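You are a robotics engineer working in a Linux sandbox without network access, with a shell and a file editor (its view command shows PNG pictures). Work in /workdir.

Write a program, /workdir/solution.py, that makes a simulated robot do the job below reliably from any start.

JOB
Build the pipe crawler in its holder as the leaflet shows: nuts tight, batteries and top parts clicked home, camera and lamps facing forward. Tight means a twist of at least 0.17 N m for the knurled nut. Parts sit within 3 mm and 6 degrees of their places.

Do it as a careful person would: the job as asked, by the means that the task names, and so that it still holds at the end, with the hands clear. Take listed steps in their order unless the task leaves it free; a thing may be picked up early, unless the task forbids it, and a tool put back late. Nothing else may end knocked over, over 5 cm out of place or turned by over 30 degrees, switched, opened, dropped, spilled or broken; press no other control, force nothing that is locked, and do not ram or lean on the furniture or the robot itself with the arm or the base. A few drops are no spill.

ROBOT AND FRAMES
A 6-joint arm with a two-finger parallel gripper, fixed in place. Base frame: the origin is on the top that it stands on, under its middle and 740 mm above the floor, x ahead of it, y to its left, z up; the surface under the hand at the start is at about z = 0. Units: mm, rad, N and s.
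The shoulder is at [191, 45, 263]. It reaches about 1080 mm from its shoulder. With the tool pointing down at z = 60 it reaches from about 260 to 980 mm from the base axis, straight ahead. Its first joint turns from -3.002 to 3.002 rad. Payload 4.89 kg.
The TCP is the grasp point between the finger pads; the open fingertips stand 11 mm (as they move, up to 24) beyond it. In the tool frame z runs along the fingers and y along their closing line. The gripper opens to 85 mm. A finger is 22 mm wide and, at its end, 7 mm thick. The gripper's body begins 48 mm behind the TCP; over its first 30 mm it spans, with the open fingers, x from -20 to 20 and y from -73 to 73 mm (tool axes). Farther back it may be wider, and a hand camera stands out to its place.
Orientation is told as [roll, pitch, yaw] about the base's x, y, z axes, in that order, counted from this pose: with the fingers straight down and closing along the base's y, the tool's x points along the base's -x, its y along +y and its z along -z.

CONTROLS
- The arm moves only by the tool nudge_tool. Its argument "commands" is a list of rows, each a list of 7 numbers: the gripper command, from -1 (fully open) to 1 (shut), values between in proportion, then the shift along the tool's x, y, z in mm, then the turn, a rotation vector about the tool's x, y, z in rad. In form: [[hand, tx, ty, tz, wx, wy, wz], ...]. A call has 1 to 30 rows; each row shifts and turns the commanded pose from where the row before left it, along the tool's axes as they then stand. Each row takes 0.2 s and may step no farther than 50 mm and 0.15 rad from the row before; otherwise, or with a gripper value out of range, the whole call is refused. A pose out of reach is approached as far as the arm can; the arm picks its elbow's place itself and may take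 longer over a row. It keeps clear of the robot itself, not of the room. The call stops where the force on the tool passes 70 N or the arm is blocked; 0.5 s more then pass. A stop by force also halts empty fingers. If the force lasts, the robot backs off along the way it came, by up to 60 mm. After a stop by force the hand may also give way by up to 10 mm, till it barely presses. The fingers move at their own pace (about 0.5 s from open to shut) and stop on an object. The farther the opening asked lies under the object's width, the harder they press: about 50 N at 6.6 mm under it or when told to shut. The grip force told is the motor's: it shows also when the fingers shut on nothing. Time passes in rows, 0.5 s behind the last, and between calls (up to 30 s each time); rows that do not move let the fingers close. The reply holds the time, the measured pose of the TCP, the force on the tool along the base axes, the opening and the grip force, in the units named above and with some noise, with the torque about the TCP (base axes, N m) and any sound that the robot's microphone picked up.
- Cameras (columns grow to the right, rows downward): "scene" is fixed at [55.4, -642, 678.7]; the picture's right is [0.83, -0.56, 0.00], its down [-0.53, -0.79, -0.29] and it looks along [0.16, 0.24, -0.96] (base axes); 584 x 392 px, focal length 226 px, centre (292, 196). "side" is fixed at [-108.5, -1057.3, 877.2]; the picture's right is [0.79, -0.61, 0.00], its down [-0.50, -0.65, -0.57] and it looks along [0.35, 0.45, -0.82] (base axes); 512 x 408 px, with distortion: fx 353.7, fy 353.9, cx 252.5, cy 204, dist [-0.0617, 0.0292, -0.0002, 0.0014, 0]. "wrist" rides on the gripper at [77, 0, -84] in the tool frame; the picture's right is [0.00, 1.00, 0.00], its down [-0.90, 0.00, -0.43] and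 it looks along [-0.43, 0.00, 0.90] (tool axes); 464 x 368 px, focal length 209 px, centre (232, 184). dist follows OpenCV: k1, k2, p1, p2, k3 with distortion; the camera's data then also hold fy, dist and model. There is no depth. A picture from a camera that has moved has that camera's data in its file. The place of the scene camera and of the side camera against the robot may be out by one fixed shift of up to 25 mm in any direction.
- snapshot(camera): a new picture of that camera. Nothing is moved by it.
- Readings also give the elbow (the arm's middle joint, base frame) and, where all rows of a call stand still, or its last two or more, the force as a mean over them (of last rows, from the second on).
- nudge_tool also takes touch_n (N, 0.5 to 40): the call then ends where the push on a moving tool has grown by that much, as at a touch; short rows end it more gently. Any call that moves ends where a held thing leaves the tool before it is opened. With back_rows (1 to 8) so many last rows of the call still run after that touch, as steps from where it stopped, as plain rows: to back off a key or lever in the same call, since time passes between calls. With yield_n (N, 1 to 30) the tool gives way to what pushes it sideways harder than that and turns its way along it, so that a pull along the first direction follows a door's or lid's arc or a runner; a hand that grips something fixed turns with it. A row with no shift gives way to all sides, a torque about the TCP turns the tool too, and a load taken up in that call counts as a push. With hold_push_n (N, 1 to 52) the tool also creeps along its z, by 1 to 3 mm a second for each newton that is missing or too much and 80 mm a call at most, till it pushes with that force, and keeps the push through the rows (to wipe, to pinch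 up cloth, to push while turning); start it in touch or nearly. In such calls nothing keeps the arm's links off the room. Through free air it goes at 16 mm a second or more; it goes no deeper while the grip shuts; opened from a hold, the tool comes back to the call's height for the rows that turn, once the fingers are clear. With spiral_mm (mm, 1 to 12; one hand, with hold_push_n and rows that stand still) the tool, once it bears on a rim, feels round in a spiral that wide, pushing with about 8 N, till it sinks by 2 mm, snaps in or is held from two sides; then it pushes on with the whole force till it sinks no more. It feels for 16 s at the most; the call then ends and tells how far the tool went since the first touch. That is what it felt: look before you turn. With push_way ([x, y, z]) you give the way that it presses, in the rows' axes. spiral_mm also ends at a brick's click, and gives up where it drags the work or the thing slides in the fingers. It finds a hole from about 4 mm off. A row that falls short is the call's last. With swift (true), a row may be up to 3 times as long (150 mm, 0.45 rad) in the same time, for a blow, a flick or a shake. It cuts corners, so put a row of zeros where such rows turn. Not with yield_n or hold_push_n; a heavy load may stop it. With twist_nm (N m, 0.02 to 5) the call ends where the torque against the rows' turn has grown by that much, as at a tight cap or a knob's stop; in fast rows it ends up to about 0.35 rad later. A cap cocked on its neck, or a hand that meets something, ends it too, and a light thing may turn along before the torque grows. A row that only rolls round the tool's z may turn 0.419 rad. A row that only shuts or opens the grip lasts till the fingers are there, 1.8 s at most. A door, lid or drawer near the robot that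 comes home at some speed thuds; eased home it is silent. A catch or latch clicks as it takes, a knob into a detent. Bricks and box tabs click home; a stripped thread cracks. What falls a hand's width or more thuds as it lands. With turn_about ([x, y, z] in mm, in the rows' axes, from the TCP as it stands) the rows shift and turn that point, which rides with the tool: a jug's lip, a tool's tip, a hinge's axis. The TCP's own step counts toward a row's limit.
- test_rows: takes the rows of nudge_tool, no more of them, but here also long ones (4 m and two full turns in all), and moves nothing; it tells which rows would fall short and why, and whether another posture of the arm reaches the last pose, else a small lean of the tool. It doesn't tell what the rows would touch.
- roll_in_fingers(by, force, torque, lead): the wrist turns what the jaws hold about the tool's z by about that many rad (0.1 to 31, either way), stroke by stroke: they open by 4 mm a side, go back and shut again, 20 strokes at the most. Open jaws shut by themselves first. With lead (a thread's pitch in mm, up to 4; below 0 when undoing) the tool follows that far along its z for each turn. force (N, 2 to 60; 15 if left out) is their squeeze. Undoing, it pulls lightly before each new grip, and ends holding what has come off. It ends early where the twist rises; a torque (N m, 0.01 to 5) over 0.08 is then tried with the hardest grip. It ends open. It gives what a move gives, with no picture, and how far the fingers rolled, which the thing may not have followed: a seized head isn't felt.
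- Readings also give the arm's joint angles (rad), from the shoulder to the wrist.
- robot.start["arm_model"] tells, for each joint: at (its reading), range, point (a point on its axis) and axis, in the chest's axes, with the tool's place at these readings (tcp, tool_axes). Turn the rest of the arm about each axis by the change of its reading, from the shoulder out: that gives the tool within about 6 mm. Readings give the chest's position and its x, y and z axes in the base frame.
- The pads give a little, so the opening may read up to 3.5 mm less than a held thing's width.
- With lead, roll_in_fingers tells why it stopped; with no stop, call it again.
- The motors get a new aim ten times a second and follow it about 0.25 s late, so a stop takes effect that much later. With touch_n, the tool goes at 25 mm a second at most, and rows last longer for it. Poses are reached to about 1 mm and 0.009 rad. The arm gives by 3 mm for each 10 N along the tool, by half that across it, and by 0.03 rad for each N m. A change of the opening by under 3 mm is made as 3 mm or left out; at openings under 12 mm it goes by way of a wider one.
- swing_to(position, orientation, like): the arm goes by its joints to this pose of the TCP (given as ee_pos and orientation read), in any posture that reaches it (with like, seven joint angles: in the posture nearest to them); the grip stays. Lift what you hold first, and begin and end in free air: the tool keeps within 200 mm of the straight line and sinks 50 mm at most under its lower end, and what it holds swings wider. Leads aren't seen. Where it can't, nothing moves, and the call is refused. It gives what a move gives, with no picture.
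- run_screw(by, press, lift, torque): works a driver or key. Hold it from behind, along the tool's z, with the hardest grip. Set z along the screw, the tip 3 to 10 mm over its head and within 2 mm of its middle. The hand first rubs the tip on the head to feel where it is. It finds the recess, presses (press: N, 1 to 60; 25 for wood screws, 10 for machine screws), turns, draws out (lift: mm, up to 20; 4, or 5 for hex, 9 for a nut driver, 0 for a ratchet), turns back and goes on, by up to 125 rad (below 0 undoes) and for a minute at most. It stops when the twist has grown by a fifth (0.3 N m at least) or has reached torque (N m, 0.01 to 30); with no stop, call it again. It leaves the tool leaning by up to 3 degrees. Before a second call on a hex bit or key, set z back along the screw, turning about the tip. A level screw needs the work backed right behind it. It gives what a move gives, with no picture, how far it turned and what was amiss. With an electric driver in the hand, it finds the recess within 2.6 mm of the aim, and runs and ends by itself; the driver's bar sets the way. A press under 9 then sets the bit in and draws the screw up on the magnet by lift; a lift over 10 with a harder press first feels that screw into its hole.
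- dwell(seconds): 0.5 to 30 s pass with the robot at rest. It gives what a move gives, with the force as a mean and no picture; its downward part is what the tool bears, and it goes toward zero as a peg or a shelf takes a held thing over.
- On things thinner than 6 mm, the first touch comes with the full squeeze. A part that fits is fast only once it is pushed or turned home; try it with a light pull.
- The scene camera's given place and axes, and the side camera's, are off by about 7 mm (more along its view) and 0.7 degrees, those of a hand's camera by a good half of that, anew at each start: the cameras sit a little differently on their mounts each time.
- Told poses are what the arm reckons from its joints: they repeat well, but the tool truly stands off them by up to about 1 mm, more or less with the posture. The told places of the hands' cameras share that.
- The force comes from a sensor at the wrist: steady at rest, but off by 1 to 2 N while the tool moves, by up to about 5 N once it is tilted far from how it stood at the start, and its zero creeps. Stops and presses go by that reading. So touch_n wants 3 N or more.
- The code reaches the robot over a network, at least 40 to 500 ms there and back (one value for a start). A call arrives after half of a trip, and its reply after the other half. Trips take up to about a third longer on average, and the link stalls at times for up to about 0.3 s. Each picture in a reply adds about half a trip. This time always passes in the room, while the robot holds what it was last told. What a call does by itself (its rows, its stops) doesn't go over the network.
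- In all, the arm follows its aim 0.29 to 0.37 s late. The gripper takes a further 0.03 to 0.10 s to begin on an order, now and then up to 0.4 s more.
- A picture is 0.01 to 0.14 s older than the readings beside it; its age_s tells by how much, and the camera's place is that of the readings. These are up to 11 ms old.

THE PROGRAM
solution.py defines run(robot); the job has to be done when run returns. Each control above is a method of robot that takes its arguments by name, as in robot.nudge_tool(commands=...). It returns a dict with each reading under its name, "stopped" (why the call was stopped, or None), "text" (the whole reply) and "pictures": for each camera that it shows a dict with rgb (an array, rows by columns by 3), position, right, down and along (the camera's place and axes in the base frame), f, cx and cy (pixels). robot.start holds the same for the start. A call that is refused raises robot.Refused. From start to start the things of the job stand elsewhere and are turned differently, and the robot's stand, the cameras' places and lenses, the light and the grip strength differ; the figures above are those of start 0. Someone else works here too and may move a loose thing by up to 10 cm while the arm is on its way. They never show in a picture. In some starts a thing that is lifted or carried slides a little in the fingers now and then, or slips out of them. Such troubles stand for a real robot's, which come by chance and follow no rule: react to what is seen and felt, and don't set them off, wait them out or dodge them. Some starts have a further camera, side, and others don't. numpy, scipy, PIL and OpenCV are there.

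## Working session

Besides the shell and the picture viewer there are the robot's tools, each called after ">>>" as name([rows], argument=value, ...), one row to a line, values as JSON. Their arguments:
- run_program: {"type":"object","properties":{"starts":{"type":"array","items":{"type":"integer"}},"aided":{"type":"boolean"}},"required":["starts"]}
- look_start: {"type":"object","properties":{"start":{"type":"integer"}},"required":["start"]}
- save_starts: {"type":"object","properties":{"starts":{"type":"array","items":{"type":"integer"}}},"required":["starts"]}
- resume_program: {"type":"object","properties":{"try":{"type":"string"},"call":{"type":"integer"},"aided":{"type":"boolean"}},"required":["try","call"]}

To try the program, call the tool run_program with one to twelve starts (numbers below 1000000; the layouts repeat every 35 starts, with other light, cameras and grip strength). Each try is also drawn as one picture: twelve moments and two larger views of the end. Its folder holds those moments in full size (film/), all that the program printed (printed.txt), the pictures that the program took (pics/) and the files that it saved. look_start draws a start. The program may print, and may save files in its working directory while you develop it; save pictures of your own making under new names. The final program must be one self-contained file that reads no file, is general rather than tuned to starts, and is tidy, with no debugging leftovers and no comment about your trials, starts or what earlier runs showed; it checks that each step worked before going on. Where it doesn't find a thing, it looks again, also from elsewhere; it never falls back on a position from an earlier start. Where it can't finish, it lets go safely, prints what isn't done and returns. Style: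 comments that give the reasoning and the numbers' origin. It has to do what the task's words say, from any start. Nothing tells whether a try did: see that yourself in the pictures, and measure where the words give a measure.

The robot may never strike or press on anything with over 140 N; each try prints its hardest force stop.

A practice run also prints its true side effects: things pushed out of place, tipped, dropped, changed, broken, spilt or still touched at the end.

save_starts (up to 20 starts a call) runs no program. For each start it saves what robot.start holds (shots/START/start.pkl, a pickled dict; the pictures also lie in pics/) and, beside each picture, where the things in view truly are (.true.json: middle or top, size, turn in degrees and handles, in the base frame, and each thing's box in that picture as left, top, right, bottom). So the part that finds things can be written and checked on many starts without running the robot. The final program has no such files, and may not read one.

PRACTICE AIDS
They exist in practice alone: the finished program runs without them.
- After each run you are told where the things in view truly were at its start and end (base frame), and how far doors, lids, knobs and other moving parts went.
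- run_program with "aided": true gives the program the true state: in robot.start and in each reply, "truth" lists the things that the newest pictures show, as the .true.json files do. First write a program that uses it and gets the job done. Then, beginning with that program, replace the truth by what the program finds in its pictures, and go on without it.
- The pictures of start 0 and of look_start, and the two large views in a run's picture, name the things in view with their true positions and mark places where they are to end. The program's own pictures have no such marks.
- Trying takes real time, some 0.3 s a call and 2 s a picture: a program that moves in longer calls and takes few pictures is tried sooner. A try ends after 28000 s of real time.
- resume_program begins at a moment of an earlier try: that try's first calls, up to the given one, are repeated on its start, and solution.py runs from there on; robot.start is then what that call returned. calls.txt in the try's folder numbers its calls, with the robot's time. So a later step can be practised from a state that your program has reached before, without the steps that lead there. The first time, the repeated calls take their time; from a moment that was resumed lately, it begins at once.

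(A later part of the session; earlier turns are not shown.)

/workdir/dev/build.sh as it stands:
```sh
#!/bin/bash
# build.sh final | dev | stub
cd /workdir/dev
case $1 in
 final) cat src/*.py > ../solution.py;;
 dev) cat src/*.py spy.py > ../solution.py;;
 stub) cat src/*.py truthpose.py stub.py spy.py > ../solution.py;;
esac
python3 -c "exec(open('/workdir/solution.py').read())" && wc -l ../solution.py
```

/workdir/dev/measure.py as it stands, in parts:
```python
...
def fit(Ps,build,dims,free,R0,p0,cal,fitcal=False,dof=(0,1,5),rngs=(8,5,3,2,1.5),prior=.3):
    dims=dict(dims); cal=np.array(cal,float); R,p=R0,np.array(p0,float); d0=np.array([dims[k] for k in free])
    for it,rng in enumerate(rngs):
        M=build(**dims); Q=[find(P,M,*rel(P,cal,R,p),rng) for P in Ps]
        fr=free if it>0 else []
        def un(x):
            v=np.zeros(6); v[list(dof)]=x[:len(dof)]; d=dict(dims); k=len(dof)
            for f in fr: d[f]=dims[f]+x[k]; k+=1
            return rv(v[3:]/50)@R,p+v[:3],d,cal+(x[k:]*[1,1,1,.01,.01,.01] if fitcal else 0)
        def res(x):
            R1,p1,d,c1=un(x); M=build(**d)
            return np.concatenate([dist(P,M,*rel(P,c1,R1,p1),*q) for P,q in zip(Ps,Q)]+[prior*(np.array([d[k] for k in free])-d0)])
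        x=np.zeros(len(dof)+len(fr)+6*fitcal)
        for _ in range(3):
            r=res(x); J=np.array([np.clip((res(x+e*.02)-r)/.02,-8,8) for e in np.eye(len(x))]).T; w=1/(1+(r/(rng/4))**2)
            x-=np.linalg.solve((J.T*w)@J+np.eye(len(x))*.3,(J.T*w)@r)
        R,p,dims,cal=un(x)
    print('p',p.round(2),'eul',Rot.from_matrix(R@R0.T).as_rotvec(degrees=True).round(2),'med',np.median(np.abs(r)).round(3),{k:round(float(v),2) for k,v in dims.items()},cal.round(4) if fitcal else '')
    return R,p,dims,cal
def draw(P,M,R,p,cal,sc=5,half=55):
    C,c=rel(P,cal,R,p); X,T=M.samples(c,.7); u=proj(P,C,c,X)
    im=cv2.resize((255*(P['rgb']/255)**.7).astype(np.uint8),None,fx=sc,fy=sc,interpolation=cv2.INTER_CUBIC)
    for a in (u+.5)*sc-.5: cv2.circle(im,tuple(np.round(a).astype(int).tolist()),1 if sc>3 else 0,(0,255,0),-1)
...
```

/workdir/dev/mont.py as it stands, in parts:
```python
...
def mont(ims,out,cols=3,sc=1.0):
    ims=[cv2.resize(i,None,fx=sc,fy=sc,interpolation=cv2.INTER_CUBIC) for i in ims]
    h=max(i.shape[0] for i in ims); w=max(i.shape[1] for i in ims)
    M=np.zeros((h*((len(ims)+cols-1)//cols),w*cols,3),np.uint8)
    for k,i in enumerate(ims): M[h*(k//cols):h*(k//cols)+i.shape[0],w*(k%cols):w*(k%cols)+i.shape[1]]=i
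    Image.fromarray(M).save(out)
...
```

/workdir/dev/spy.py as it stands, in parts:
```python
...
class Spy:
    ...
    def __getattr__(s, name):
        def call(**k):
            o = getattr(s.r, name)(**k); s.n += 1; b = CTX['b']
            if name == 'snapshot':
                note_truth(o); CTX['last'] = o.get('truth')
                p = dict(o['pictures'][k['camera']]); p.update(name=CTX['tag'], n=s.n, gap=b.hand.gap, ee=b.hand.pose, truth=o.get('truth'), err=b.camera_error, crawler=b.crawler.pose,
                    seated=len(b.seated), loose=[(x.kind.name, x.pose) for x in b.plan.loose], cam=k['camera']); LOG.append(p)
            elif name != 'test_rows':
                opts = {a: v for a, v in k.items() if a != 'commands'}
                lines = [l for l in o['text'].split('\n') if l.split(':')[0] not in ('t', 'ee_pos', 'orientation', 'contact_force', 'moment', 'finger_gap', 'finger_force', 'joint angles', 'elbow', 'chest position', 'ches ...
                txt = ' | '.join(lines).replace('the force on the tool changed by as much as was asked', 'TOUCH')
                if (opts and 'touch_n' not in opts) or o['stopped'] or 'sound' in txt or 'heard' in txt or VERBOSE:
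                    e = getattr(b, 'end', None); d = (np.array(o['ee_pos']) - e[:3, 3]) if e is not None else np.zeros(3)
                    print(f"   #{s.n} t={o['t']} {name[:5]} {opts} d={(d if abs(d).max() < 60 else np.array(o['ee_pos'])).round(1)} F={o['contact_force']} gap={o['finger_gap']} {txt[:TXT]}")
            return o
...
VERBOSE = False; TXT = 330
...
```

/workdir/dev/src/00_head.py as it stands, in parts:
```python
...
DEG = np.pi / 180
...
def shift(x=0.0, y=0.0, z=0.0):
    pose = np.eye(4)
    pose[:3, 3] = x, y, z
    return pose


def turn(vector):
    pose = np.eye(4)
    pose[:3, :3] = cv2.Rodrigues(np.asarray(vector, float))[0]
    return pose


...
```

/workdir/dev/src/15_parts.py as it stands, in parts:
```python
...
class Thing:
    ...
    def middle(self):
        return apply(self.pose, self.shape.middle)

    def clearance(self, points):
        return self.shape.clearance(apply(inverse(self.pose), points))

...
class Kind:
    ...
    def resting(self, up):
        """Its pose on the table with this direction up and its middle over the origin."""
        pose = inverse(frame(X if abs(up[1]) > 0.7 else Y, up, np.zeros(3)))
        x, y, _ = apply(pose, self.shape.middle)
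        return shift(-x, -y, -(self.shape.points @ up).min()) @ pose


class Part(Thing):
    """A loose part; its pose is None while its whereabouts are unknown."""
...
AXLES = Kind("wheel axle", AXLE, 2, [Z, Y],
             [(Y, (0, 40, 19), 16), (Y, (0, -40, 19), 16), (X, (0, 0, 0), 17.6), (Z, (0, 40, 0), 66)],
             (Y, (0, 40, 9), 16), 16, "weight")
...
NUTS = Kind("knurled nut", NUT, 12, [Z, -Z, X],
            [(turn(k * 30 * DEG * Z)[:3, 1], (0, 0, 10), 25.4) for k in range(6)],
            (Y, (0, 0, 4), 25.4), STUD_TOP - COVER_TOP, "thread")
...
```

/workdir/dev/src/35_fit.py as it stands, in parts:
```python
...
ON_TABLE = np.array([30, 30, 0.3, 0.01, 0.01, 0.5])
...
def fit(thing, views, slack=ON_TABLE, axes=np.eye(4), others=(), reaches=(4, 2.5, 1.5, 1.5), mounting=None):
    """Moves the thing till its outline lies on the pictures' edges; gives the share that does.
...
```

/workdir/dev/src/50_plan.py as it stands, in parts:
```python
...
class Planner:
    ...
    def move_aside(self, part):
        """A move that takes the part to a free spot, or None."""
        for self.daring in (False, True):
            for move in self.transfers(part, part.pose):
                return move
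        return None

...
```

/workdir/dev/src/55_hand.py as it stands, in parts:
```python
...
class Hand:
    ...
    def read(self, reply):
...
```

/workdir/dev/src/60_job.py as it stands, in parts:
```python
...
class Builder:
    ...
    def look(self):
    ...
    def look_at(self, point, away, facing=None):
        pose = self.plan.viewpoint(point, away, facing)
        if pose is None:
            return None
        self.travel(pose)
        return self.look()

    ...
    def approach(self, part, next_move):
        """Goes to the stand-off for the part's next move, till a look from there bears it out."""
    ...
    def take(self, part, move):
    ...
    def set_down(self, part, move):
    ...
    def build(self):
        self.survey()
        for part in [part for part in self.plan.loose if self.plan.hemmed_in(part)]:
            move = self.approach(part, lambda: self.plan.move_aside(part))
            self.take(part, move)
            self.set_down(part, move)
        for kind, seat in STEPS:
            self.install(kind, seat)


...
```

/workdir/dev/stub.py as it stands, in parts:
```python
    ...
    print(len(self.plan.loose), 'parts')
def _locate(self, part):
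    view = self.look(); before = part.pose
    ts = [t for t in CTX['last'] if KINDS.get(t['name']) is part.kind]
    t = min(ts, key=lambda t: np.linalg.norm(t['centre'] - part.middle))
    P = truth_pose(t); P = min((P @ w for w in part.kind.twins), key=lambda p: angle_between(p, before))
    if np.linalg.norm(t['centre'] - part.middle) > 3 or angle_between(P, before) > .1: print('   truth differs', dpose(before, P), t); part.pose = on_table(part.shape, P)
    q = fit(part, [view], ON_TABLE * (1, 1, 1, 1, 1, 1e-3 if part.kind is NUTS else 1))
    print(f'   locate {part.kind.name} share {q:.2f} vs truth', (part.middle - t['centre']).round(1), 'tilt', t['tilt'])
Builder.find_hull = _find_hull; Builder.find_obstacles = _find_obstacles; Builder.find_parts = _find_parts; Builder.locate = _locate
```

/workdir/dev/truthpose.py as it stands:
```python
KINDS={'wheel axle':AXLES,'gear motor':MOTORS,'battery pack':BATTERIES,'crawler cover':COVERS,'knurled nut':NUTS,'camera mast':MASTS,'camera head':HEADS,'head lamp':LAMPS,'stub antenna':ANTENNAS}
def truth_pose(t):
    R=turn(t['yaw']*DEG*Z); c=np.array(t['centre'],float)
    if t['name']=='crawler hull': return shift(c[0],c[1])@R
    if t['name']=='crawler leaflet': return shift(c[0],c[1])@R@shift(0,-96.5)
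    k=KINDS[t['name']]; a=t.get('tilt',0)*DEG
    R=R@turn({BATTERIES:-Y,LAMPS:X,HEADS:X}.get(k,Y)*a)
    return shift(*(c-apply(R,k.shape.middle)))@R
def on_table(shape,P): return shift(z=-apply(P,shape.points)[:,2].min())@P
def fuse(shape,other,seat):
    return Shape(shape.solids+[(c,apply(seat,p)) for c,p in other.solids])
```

View /workdir/runs/007_start0/film.png

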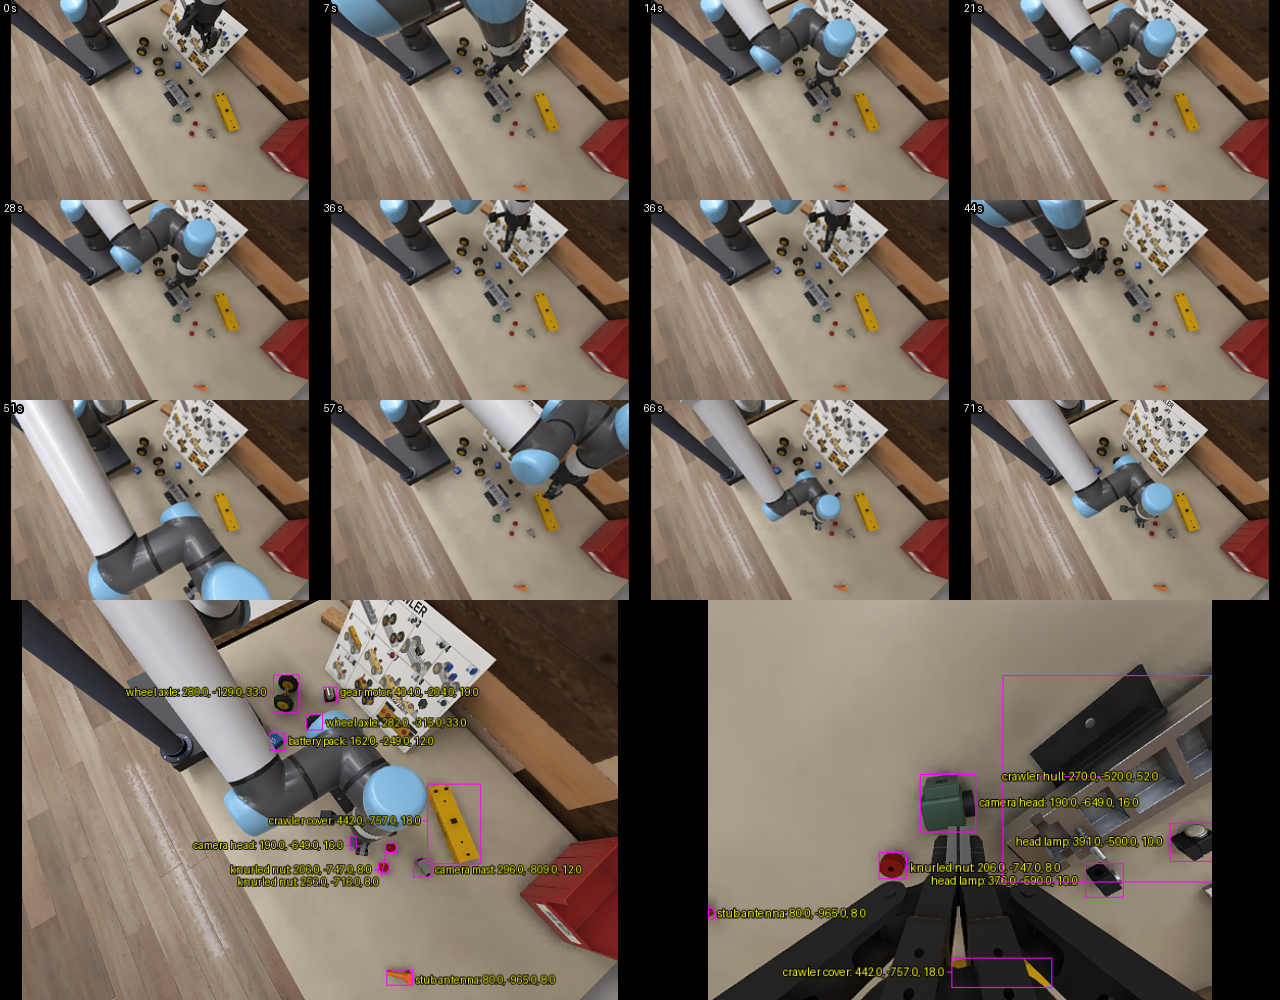

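```bash
cd /workdir/dev; python3 - <<'EOF'
s=open('src/60_job.py').read()
s=s.replace('''            move = self.approach(part, lambda: self.plan.move_aside(part))
            self.take(part, move)
            self.set_down(part, move)
''','''            for _ in range(3):
                try:
                    move = self.approach(part, lambda: self.plan.move_aside(part))
                    self.take(part, move)
                    self.set_down(part, move)
                    break
                except Setback as setback:
                    print("setback:", setback)
''')
open('src/60_job.py','w').write(s)
s=open('spy.py').read()
s=s.replace("""if l.split(':')[0] not in (""","""if not l.startswith('joints allow') and l.split(':')[0] not in (""")
s=s.replace("or VERBOSE:","or VERBOSE or (CTX['tag'].startswith('take') and len(k['commands']) == 1 and 0):")
open('spy.py','w').write(s)
EOF
./build.sh stub
```

```text
1194 ../solution.py
```

>>> run_program(starts=[11], aided=true)

```text
start 11: the program ran to its end; ended at 61 s after 36 calls; force stops 0; side effects: none; picture: runs/008_start11/film.png
truly, at the start (base frame, mm): wheel axle middle [282.0, -311.0, 33.0], turned -47.0 degrees; wheel axle middle [377.0, -140.0, 33.0], turned -41.0 degrees; gear motor middle [378.0, -278.0, 19.0], turned 164.0 degrees; crawler cover middle [897.0, -337.0, 18.0], turned -18.0 degrees; battery pack middle [415.0, -413.0, 12.0], turned 81.0 degrees; knurled nut middle [539.0, -542.0, 8.0], turned 45.0 degrees; battery pack middle [501.0, -75.0, 12.0], turned -111.0 degrees; knurled nut middle [763.0, -464.0, 8.0], turned 19.0 degrees; camera mast middle [629.0, -209.0, 12.0], turned -61.0 degrees; camera head middle [511.0, -453.0, 16.0], turned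 179.0 degrees; head lamp middle [681.0, -552.0, 10.0], turned -18.0 degrees; head lamp middle [671.0, -447.0, 10.0], turned 106.0 degrees; stub antenna middle [643.0, -656.0, 8.0], turned -68.0 degrees; crawler hull middle [559.0, -318.0, 52.0], turned -45.0 degrees
truly, at the end (base frame, mm): wheel axle middle [282.0, -311.0, 33.0], turned -47.0 degrees; wheel axle middle [453.0, -216.0, 34.0], turned -39.0 degrees; gear motor middle [378.0, -278.0, 19.0], turned 164.0 degrees; crawler cover middle [897.0, -337.0, 18.0], turned -18.0 degrees; battery pack middle [415.0, -413.0, 12.0], turned 81.0 degrees; knurled nut middle [539.0, -542.0, 8.0], turned 45.0 degrees; battery pack middle [501.0, -75.0, 12.0], turned -111.0 degrees; knurled nut middle [763.0, -464.0, 8.0], turned 19.0 degrees; camera mast middle [629.0, -209.0, 12.0], turned -61.0 degrees; camera head middle [511.0, -453.0, 16.0], turned 179.0 degrees; head lamp middle [681.0, -552.0, 10.0], turned -18.0 degrees; head lamp middle [671.0, -447.0, 10.0], turned 106.0 degrees; stub antenna middle [643.0, -656.0, 8.0], turned -68.0 degrees; crawler leaflet middle [621.0, 29.0, 133.0], turned -43.0 degrees; crawler hull middle [559.0, -318.0, 52.0], turned -45.0 degrees
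#12 t=22 calibrate [-2.3 -0.1  1.1] [ 0.1 -0.4 -0.1] hull [ 558.98 -318.34    0.01]
#26 t=42 calibrate [-2.6 -1.   1.8] [-0.  -0.3 -0.5] hull [ 559.13 -318.33   -0.16]
13 parts
   locate wheel axle share 0.72 vs truth [ 0.6 -1.  -0. ] tilt 0
#31 t=54 take wheel axle seat gap 16.8 of 16 lean 0 r 348 
   #32 t=55.2 nudge {} d=[0. 0. 0.] F=[0.1, -0.5, 0.3] gap=0.0 stopped in row 5: the held thing left the tool; the commanded pose is now the measured one
setback: the arm did not get there (stopped in row 5: the held thing left the tool; the commanded pose is now the measured one)
   truth differs [106.2  -6.4   1. ] [-1.3 65.   2.2] {'name': 'wheel axle', 'centre': [453.0, -216.0, 34.0], 'size': [66.0, 97.0, 66.0], 'yaw': -39.0, 'tilt': 65, 'foot_top_z': [-9.0, 78.0]}
   locate wheel axle share 0.72 vs truth [ 1.1 -1.9 -1.1] tilt 65
setback: no way to take the wheel axle
setback: no way to take the wheel axle
setback: no way to take the wheel axle
setback: no way to take the wheel axle
setback: no way to take the wheel axle
Traceback (most recent call last):
  File "solution.py", line 1185, in run
    try: b.build()
         ~~~~~~~^^
  File "solution.py", line 1104, in build
    self.install(kind, seat)
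    ~~~~~~~~~~~~^^^^^^^^^^^^
  File "solution.py", line 1090, in install
    raise Setback(f"gave up on the {kind.name}")
<run_path>.Setback: gave up on the wheel axle

cpu 13 pics 15
```

```bash
cd /workdir/runs; ls -d *; cat $(ls -d */ | tail -1)printed.txt | cut -c1-330
```

```text
003_start0
004_start0
005_start0
006_start0
007_start0
008_start11
#12 t=22 calibrate [-2.3 -0.1  1.1] [ 0.1 -0.4 -0.1] hull [ 558.98 -318.34    0.01]
#26 t=42 calibrate [-2.6 -1.   1.8] [-0.  -0.3 -0.5] hull [ 559.13 -318.33   -0.16]
13 parts
   locate wheel axle share 0.72 vs truth [ 0.6 -1.  -0. ] tilt 0
#31 t=54 take wheel axle seat gap 16.8 of 16 lean 0 r 348 
   #32 t=55.2 nudge {} d=[0. 0. 0.] F=[0.1, -0.5, 0.3] gap=0.0 stopped in row 5: the held thing left the tool; the commanded pose is now the measured one
setback: the arm did not get there (stopped in row 5: the held thing left the tool; the commanded pose is now the measured one)
   truth differs [106.2  -6.4   1. ] [-1.3 65.   2.2] {'name': 'wheel axle', 'centre': [453.0, -216.0, 34.0], 'size': [66.0, 97.0, 66.0], 'yaw': -39.0, 'tilt': 65, 'foot_top_z': [-9.0, 78.0]}
   locate wheel axle share 0.72 vs truth [ 1.1 -1.9 -1.1] tilt 65
setback: no way to take the wheel axle
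setback: no way to take the wheel axle
setback: no way to take the wheel axle
setback: no way to take the wheel axle
setback: no way to take the wheel axle
Traceback (most recent call last):
  File "solution.py", line 1185, in run
    try: b.build()
         ~~~~~~~^^
  File "solution.py", line 1104, in build
    self.install(kind, seat)
    ~~~~~~~~~~~~^^^^^^^^^^^^
  File "solution.py", line 1090, in install
    raise Setback(f"gave up on the {kind.name}")
<run_path>.Setback: gave up on the wheel axle

cpu 13 pics 15
```

```bash
cd /workdir/runs; grep -n -i "hand\b\|hand=\|grip" 005_start0/solution.py | tail -20 | cut -c1-220; grep -n "finger_force\|gap" 005_start0/printed.txt | tail -8 | cut -c1-200
```

```text
12:        s.r=robot; s.take(robot.start); s.hand=-1; s.pics=[]
22:            out.append([s.hand,*(Rc.T@(p-p0)/n),*(w/n)]); Rc=Rc@Rot.from_rotvec(w/n).as_matrix()
46:    def call(rows,**k): A.take(robot.nudge_tool(commands=[[A.hand,*map(float,r)] for r in rows],**k))
47:    def gap(g): A.hand=float(1-g/42.5); call([[0]*6]); show(f'gap {g}')
63:    gap(36); A.go(p+[0,0,80],R); A.go(p+[0,0,10],R); A.go(p,R); A.go(p,R); gap(0); off=A.R.T@(c-A.p); print(off); A.snap('axle in hand'); A.go(p+[0,0,80],R); call([[0]*6]*3); show('lifted')
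69:    gap(50); A.go(p+[0,0,90],R); A.go(p+[0,0,10],R); A.go(p,R); A.go(p,R); gap(0); off=A.R.T@(c-A.p); print(off); A.snap('motor in hand'); A.go(p+[0,0,100],R); call([[0]*6]*3); show('lifted')
63:touch {'stopped': "stopped in row 18: the force on the tool changed by as much as was asked; the commanded pose now lies on the row's line, as far along as the tool got", 't': 105.7, 'ee_pos': [308
65:gap 30 {'stopped': None, 't': 107.0, 'ee_pos': [308.9, -440.1, 71.6], 'orientation': [0.002, -0.002, -1.572], 'contact_force': [-0.1, 0.0, -0.1], 'mean force': [0.02, -0.09, -0.14], 'moment': [0.01
67:gap 50 {'stopped': None, 't': 110.4, 'ee_pos': [309.1, -440.0, 144.1], 'orientation': [0.002, 0.005, -1.573], 'contact_force': [0.1, -0.5, -0.8], 'mean force': [-0.07, -0.5, -0.87], 'moment': [0.09
72:gap 0 {'stopped': None, 't': 119.1, 'ee_pos': [404.0, -203.4, 42.1], 'orientation': [-0.002, 0.004, -0.389], 'contact_force': [0.0, -0.9, -0.1], 'mean force': [-0.26, -0.29, 0.48], 'moment': [0.11,
75:lifted {'stopped': None, 't': 123.0, 'ee_pos': [404.4, -202.8, 142.7], 'orientation': [-0.002, 0.004, -0.389], 'contact_force': [-0.2, -0.6, -2.1], 'mean force': [-0.05, -0.45, -1.97], 'moment': [0
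79:touch {'stopped': "stopped in row 24: the force on the tool changed by as much as was asked; the commanded pose now lies on the row's line, as far along as the tool got", 't': 135.0, 'ee_pos': [269
81:gap 44 {'stopped': None, 't': 136.4, 'ee_pos': [269.9, -519.9, 69.1], 'orientation': [0.0, 0.005, 0.001], 'contact_force': [0.1, 0.2, -0.1], 'mean force': [-0.04, 0.17, -0.14], 'moment': [-0.02, 0.
83:gap 85 {'stopped': None, 't': 140.1, 'ee_pos': [268.9, -519.3, 126.2], 'orientation': [-0.003, -0.004, 0.002], 'contact_force': [0.0, -0.5, -0.3], 'mean force': [0.13, -0.3, -0.21], 'moment': [0.08
```

```bash
cd /workdir/dev; python3 - <<'EOF'
s=open('stub.py').read()
a=s.index("def _locate"); b=s.index("Builder.find_hull")
s=s[:a]+'''def _locate(self, part):
    view = self.look(); before = part.pose
    def true():
        ts = [t for t in CTX['last'] if KINDS.get(t['name']) is part.kind and self.crawler.clearance(np.array([t['centre']]))[0] > 0]
        ts = [t for t in ts if all(np.linalg.norm(t['centre'] - q.middle) > 5 for q in self.plan.loose if q is not part)]
        return min(ts, key=lambda t: np.linalg.norm(t['centre'] - part.middle)) if ts else None
    t = true()
    if t is None or np.linalg.norm(t['centre'] - part.middle) > 25:
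        if t is None: self.robot.snapshot(camera='scene'); t = true()
        print('   moved', t); view = self.look_at(np.array(t['centre']), 100); t = true()
    slack = ON_TABLE * (1, 1, 1, 1, 1, 1e-3 if part.kind is NUTS else 1)
    q = fit(part, [view], slack)
    if q < .5 or np.linalg.norm(t['centre'] - part.middle) > 3:
        best = (0, None)
        for up in part.kind.ups:
            for yaw in range(0, 360, 15):
                p = Part(part.kind, shift(*t['centre'][:2]) @ turn(yaw * DEG * Z) @ part.kind.resting(up))
                if abs(p.middle[2] - t['centre'][2]) < 3 and abs(np.arccos(up[2]) / DEG - t['tilt']) < (20 if part.kind is not AXLES else 200): best = max(best, (fit(p, [view], slack), p.pose), key=lambda x: x[0])
        print('   truth differs', q, t, best[0]); q, part.pose = best
    print(f'   locate {part.kind.name} share {q:.2f} vs truth', (part.middle - t['centre']).round(1), 'tilt', t['tilt'])
'''+s[b:]
open('stub.py','w').write(s)
EOF
./build.sh stub
```

```text
1206 ../solution.py
```

>>> run_program(starts=[11], aided=true)

```text
start 11: the program ran to its end; ended at 244 s after 115 calls; force stops 0; side effects: none; picture: runs/009_start11/film.png
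truly, at the start (base frame, mm): wheel axle middle [282.0, -311.0, 33.0], turned -47.0 degrees; wheel axle middle [377.0, -140.0, 33.0], turned -41.0 degrees; gear motor middle [378.0, -278.0, 19.0], turned 164.0 degrees; crawler cover middle [897.0, -337.0, 18.0], turned -18.0 degrees; battery pack middle [415.0, -413.0, 12.0], turned 81.0 degrees; knurled nut middle [539.0, -542.0, 8.0], turned 45.0 degrees; battery pack middle [501.0, -75.0, 12.0], turned -111.0 degrees; knurled nut middle [763.0, -464.0, 8.0], turned 19.0 degrees; camera mast middle [629.0, -209.0, 12.0], turned -61.0 degrees; camera head middle [511.0, -453.0, 16.0], turned 179.0 degrees; head lamp middle [681.0, -552.0, 10.0], turned -18.0 degrees; head lamp middle [671.0, -447.0, 10.0], turned 106.0 degrees; stub antenna middle [643.0, -656.0, 8.0], turned -68.0 degrees; crawler hull middle [559.0, -318.0, 52.0], turned -45.0 degrees
truly, at the end (base frame, mm): wheel axle middle [615.0, -374.0, 38.0], turned -44.0 degrees; wheel axle middle [502.0, -262.0, 38.0], turned -44.0 degrees; gear motor middle [559.0, -318.0, 46.0], turned 137.0 degrees; crawler cover middle [897.0, -337.0, 18.0], turned -18.0 degrees; battery pack middle [326.0, -395.0, 19.0], turned -31.0 degrees; knurled nut middle [539.0, -542.0, 8.0], turned 45.0 degrees; battery pack middle [532.0, -292.0, 46.0], turned -44.0 degrees; knurled nut middle [763.0, -464.0, 8.0], turned 19.0 degrees; camera mast middle [629.0, -209.0, 12.0], turned -61.0 degrees; camera head middle [511.0, -453.0, 16.0], turned 179.0 degrees; head lamp middle [681.0, -552.0, 10.0], turned -18.0 degrees; head lamp middle [671.0, -447.0, 10.0], turned 106.0 degrees; stub antenna middle [643.0, -656.0, 8.0], turned -68.0 degrees; crawler hull middle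 [559.0, -318.0, 52.0], turned -44.0 degrees; crawler leaflet middle [621.0, 29.0, 133.0], turned -43.0 degrees
14923294058303 {'name': 'battery pack', 'centre': [479.0, -88.0, 19.0], 'size': [24.0, 36.0, 37.0], 'yaw': -51.0, 'tilt': 0, 'foot_top_z': [0.0, 37.0]} 0.817282372014695
   locate battery pack share 0.82 vs truth [ 0.1 -0.7 -0.7] tilt 0
   locate battery pack share 0.89 vs truth [ 0.1 -0.7 -0.8] tilt 0
#103 t=221 take battery pack seat gap 35.9 of 35.8 lean 1 r 428 
#105 t=224 measure_held [ 0.2 -0.3 -0.7] [-0.   1.9 -0. ] share 0.66
#105 t=224 measure_crawler [ 0.8  0.4 -0. ] [-0.  -0.   0.5]
   #107 t=228.6 nudge {'touch_n': 4} d=[ 0.  -1.  13.1] F=[0.5, -1.0, -0.7] gap=35.9 stopped in row 9: TOUCH; the commanded pose now lies on the row's line, as far along as the tool got
   #108 t=232.8 nudge {'hold_push_n': 45, 'spiral_mm': 3} d=[ 0.  -0.1  0. ] F=[-1.9, 0.2, 1.5] gap=35.9 the tool went since the first touch: [0.0, 0.3, -11.7] | heard: snap | stopped in row 5: it sank and bears again, or is held from two sides; the commanded pose is now the measured one
   #109 t=234.5 nudge {'hold_push_n': 52} d=[ 0.3 -0.8 -1.8] F=[-11.2, 9.4, 47.4] gap=35.9 
setback: the arm did not get there (None)
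   moved {'name': 'battery pack', 'centre': [532.0, -292.0, 46.0], 'size': [24.0, 36.0, 37.0], 'yaw': -44.0, 'tilt': 0, 'foot_top_z': [27.0, 64.0]}
   truth differs 0.0029428668783777747 {'name': 'battery pack', 'centre': [532.0, -292.0, 46.0], 'size': [24.0, 36.0, 37.0], 'yaw': -44.0, 'tilt': 0, 'foot_top_z': [27.0, 64.0]} 0
Traceback (most recent call last):
  File "solution.py", line 1197, in run
    try: b.build()
         ~~~~~~~^^
  File "solution.py", line 1104, in build
    self.install(kind, seat)
    ~~~~~~~~~~~~^^^^^^^^^^^^
  File "solution.py", line 1081, in install
    move = self.approach(part, lambda: self.plan.next_move(part, self.crawler.pose @ seat))
  File "solution.py", line 1011, in approach
    self.locate(part)
    ~~~~~~~~~~~^^^^^^
  File "solution.py", line 1188, in new
    try: out = old(self, *a, **k)
               ~~~^^^^^^^^^^^^^^^
  File "solution.py", line 1154, in _locate
    print(f'   locate {part.kind.name} share {q:.2f} vs truth', (part.middle - t['centre']).round(1), 'tilt', t['tilt'])
                                                                 ^^^^^^^^^^^
  File "solution.py", line 235, in middle
    return apply(self.pose, self.shape.middle)
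  File "solution.py", line 56, in apply
    return points @ pose[:3, :3].T + pose[:3, 3]
                    ~~~~^^^^^^^^
TypeError: 'NoneType' object is not subscriptable

cpu 4 pics 32
```

```bash
cd /workdir/runs; cat $(ls -d */ | tail -1)printed.txt | grep -v "locate\|measure_" | cut -c1-400
```

```text
#12 t=22 calibrate [-2.6  0.1  1.2] [ 0.2 -0.3 -0.1] hull [ 559.08 -318.46    0.  ]
#26 t=42 calibrate [-2.5 -0.8  1.6] [ 0.  -0.3 -0.5] hull [ 559.14 -318.39   -0.22]
13 parts
#31 t=54 take wheel axle seat gap 16.8 of 16 lean 0 r 347 
#44 t=79 take wheel axle seat gap 16.8 of 16 lean 0 r 382 
#57 t=106 take gear motor seat gap 33.9 of 34 lean 0 r 423 
   #61 t=112.6 nudge {'touch_n': 4} d=[ 0.1 -0.1 15.5] F=[0.1, -0.1, -1.3] gap=33.9 stopped in row 8: TOUCH; the commanded pose now lies on the row's line, as far along as the tool got
   #62 t=131.2 nudge {'hold_push_n': 10, 'spiral_mm': 3} d=[ 0.1 -0.7 -0.5] F=[-5.1, 5.2, 8.5] gap=33.9 the tool went since the first touch: [0.2, -0.8, 0.0]
#71 t=152 take battery pack move gap 35.9 of 35.8 lean 28 r 545 
   #75 t=162.1 nudge {'touch_n': 4} d=[ 338.6 -402.2   28.2] F=[-1.1, 1.2, -0.8] gap=35.9 stopped in row 9: TOUCH; the commanded pose now lies on the row's line, as far along as the tool got
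#82 t=180 take battery pack move gap 35.9 of 35.8 lean 7 r 448 
   #86 t=187.0 nudge {'touch_n': 4} d=[477.2 -73.9  27.1] F=[0.4, -0.1, 0.0] gap=35.9 stopped in row 9: TOUCH; the commanded pose now lies on the row's line, as far along as the tool got
#93 t=201 take battery pack move gap 35.9 of 35.8 lean 21 r 426 
   #94 t=204.3 nudge {} d=[ 426.7 -214.1  181.8] F=[-0.1, -0.5, -3.8] gap=0.0 heard: thud | stopped in row 11: the held thing left the tool; the commanded pose is now the measured one
setback: the arm did not get there (stopped in row 11: the held thing left the tool; the commanded pose is now the measured one)
   truth differs 0.214923294058303 {'name': 'battery pack', 'centre': [479.0, -88.0, 19.0], 'size': [24.0, 36.0, 37.0], 'yaw': -51.0, 'tilt': 0, 'foot_top_z': [0.0, 37.0]} 0.817282372014695
#103 t=221 take battery pack seat gap 35.9 of 35.8 lean 1 r 428 
   #107 t=228.6 nudge {'touch_n': 4} d=[ 0.  -1.  13.1] F=[0.5, -1.0, -0.7] gap=35.9 stopped in row 9: TOUCH; the commanded pose now lies on the row's line, as far along as the tool got
   #108 t=232.8 nudge {'hold_push_n': 45, 'spiral_mm': 3} d=[ 0.  -0.1  0. ] F=[-1.9, 0.2, 1.5] gap=35.9 the tool went since the first touch: [0.0, 0.3, -11.7] | heard: snap | stopped in row 5: it sank and bears again, or is held from two sides; the commanded pose is now the measured one
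   #109 t=234.5 nudge {'hold_push_n': 52} d=[ 0.3 -0.8 -1.8] F=[-11.2, 9.4, 47.4] gap=35.9 
setback: the arm did not get there (None)
   moved {'name': 'battery pack', 'centre': [532.0, -292.0, 46.0], 'size': [24.0, 36.0, 37.0], 'yaw': -44.0, 'tilt': 0, 'foot_top_z': [27.0, 64.0]}
   truth differs 0.0029428668783777747 {'name': 'battery pack', 'centre': [532.0, -292.0, 46.0], 'size': [24.0, 36.0, 37.0], 'yaw': -44.0, 'tilt': 0, 'foot_top_z': [27.0, 64.0]} 0
Traceback (most recent call last):
  File "solution.py", line 1197, in run
    try: b.build()
         ~~~~~~~^^
  File "solution.py", line 1104, in build
    self.install(kind, seat)
    ~~~~~~~~~~~~^^^^^^^^^^^^
  File "solution.py", line 1081, in install
    move = self.approach(part, lambda: self.plan.next_move(part, self.crawler.pose @ seat))
  File "solution.py", line 1011, in approach
  File "solution.py", line 1188, in new
    try: out = old(self, *a, **k)
               ~~~^^^^^^^^^^^^^^^
  File "solution.py", line 235, in middle
    return apply(self.pose, self.shape.middle)
  File "solution.py", line 56, in apply
    return points @ pose[:3, :3].T + pose[:3, 3]
                    ~~~~^^^^^^^^
TypeError: 'NoneType' object is not subscriptable

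cpu 4 pics 32
```

```bash
cd /workdir/runs; cat 009*/printed.txt | grep "locate\|measure_" | cut -c1-200 | head -30; python3 - <<'EOF'
import sys; sys.path.insert(0,'/workdir/dev')
import pickle,os; from mont import mont
P=pickle.load(open('/workdir/runs/009_start11/pics.pkl','rb'))['pics']
print([(i,p['name']) for i,p in enumerate(P)])
os.system('rm -f /tmp/v.png'); mont([P[i]['rgb'] for i in (0,1,2,7,10,14,20,21,23,24,29,30)],'/tmp/v.png',4,.9)
EOF
```

```text
   locate wheel axle share 0.71 vs truth [ 0.6 -0.6 -0. ] tilt 0
#33 t=56 measure_held [ 1.6 -0.4 -0.9] [-0.  -1.4 -0. ] share 0.67
#33 t=56 measure_crawler [-0.1 -0.2 -0. ] [-0.  -0.  -0.1]
   locate wheel axle share 0.68 vs truth [ 0.4  0.  -0. ] tilt 0
#46 t=82 measure_held [ 1.  -0.3 -1.6] [-0.1 -1.9  0. ] share 0.66
#46 t=82 measure_crawler [-0.1  0.2  0. ] [0. 0. 0.]
   locate gear motor share 0.80 vs truth [ 0.9 -0.4 -0.6] tilt 0
#59 t=108 measure_held [ 0.3 -0.3 -1.9] [ 0.   0.9 -0. ] share 0.71
#59 t=108 measure_crawler [-0.5 -0.1 -0.1] [-0.   0.   0.1]
   locate battery pack share 0.83 vs truth [ 0.5 -0.3 -0.1] tilt 90
#73 t=158 measure_held [-2.4 -0.1 -0.2] [-0.1  0.6  0.1] share 0.57
   locate battery pack share 0.81 vs truth [ 0.2 -0.2 -0. ] tilt 90
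#84 t=182 measure_held [-2.2 -0.3  1.2] [-0.   1.6 -0.1] share 0.67
   locate battery pack share 0.81 vs truth [ 0.9 -0.  -0. ] tilt 90
   locate battery pack share 0.82 vs truth [ 0.1 -0.7 -0.7] tilt 0
   locate battery pack share 0.89 vs truth [ 0.1 -0.7 -0.8] tilt 0
#105 t=224 measure_held [ 0.2 -0.3 -0.7] [-0.   1.9 -0. ] share 0.66
#105 t=224 measure_crawler [ 0.8  0.4 -0. ] [-0.  -0.   0.5]
    self.locate(part)
  File "solution.py", line 1154, in _locate
    print(f'   locate {part.kind.name} share {q:.2f} vs truth', (part.middle - t['centre']).round(1), 'tilt', t['tilt'])
[(0, 'survey'), (1, 'survey'), (2, 'survey'), (3, 'survey'), (4, 'survey'), (5, 'survey'), (6, 'survey'), (7, 'survey'), (8, 'survey'), (9, 'survey'), (10, 'survey'), (11, 'survey'), (12, 'survey'), (13, 'locate wheel axle'), (14, 'fit_in wheel axle'), (15, 'fit_in wheel axle'), (16, 'locate wheel axle'), (17, 'fit_in wheel axle'), (18, 'fit_in wheel axle'), (19, 'locate gear motor'), (20, 'fit_in gear motor'), (21, 'fit_in gear motor'), (22, 'locate battery pack'), (23, 'set_down battery pack'), (24, 'locate battery pack'), (25, 'set_down battery pack'), (26, 'locate battery pack'), (27, 'locate battery pack'), (28, 'locate battery pack'), (29, 'fit_in battery pack'), (30, 'locate battery pack'), (31, 'locate battery pack')]
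```

View /tmp/v.png

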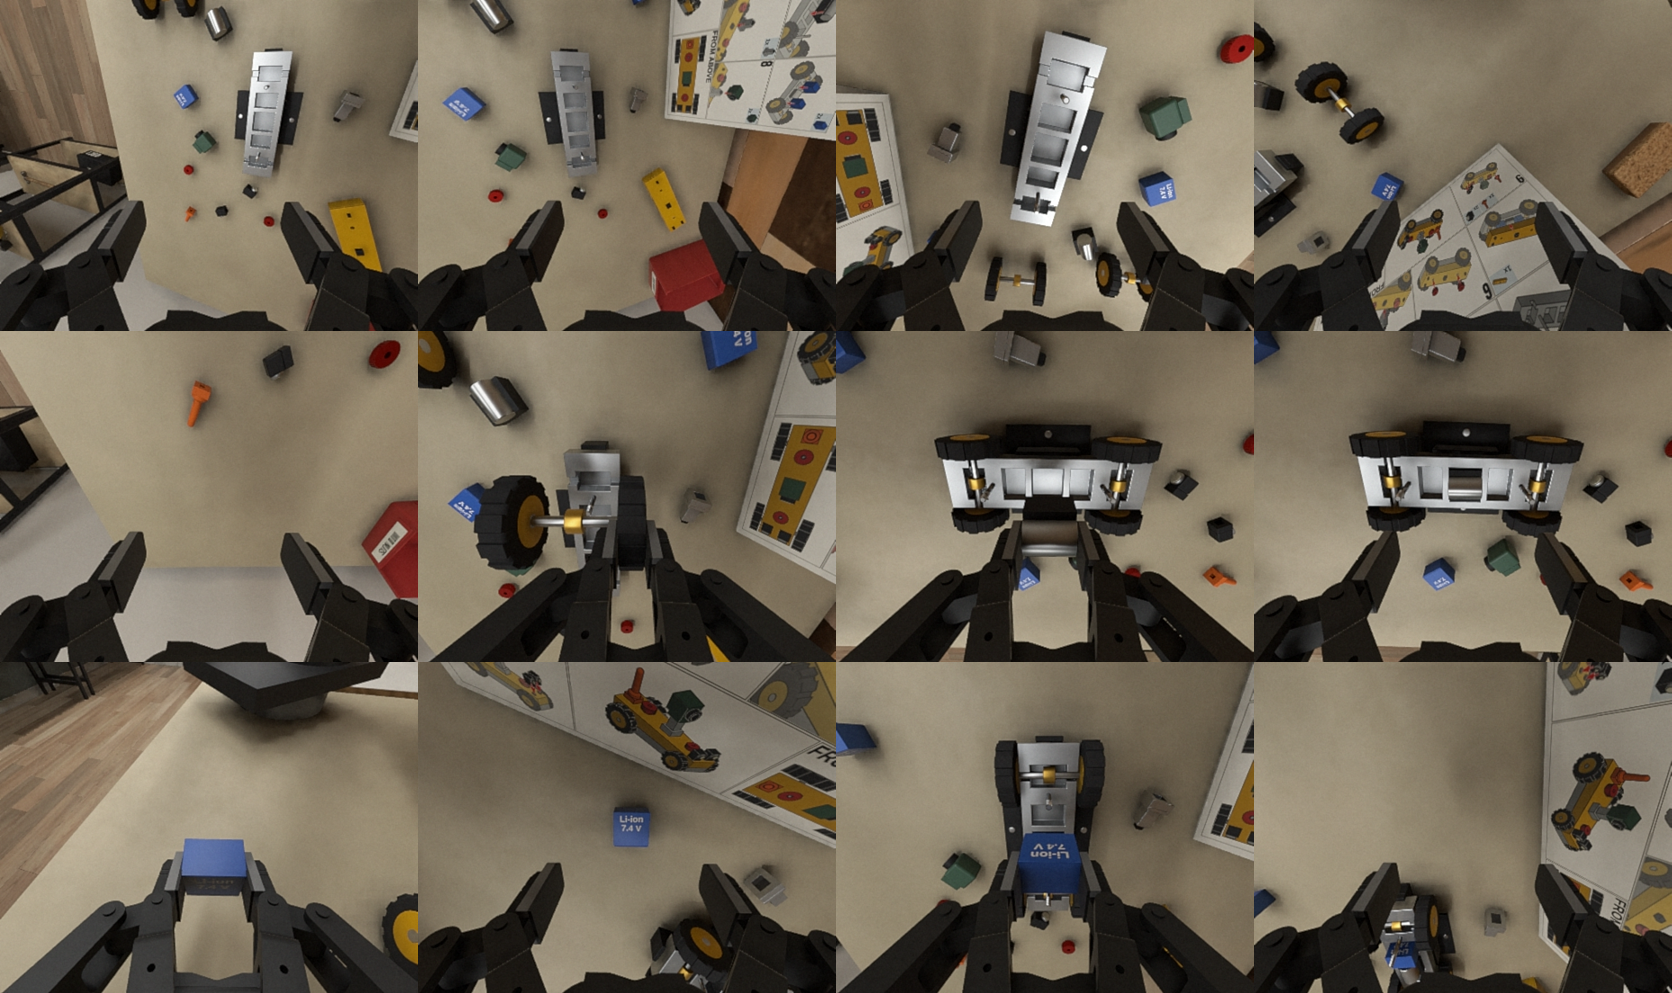

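```bash
cd /workdir; wc -l dev/src/*.py dev/*.py; cat dev/build.sh
```

```text
   89 dev/src/00_head.py
  137 dev/src/10_shapes.py
   89 dev/src/15_parts.py
  121 dev/src/30_arm.py
  137 dev/src/35_fit.py
  265 dev/src/50_plan.py
   70 dev/src/55_hand.py
  200 dev/src/60_job.py
   40 dev/lib0.py
    5 dev/load.py
   28 dev/m2.py
   14 dev/m3.py
  119 dev/measure.py
   12 dev/mont.py
   51 dev/spy.py
   36 dev/stub.py
   32 dev/t1.py
   10 dev/t2.py
   14 dev/t3.py
   15 dev/t4.py
    7 dev/tdbg.py
   20 dev/tdbg2.py
   14 dev/tfit.py
   44 dev/tplan.py
    8 dev/tr.py
   11 dev/truthpose.py
 1588 total
#!/bin/bash
# build.sh final | dev | stub
cd /workdir/dev
case $1 in
 final) cat src/*.py > ../solution.py;;
 dev) cat src/*.py spy.py > ../solution.py;;
 stub) cat src/*.py truthpose.py stub.py spy.py > ../solution.py;;
esac
python3 -c "exec(open('/workdir/solution.py').read())" && wc -l ../solution.py
```

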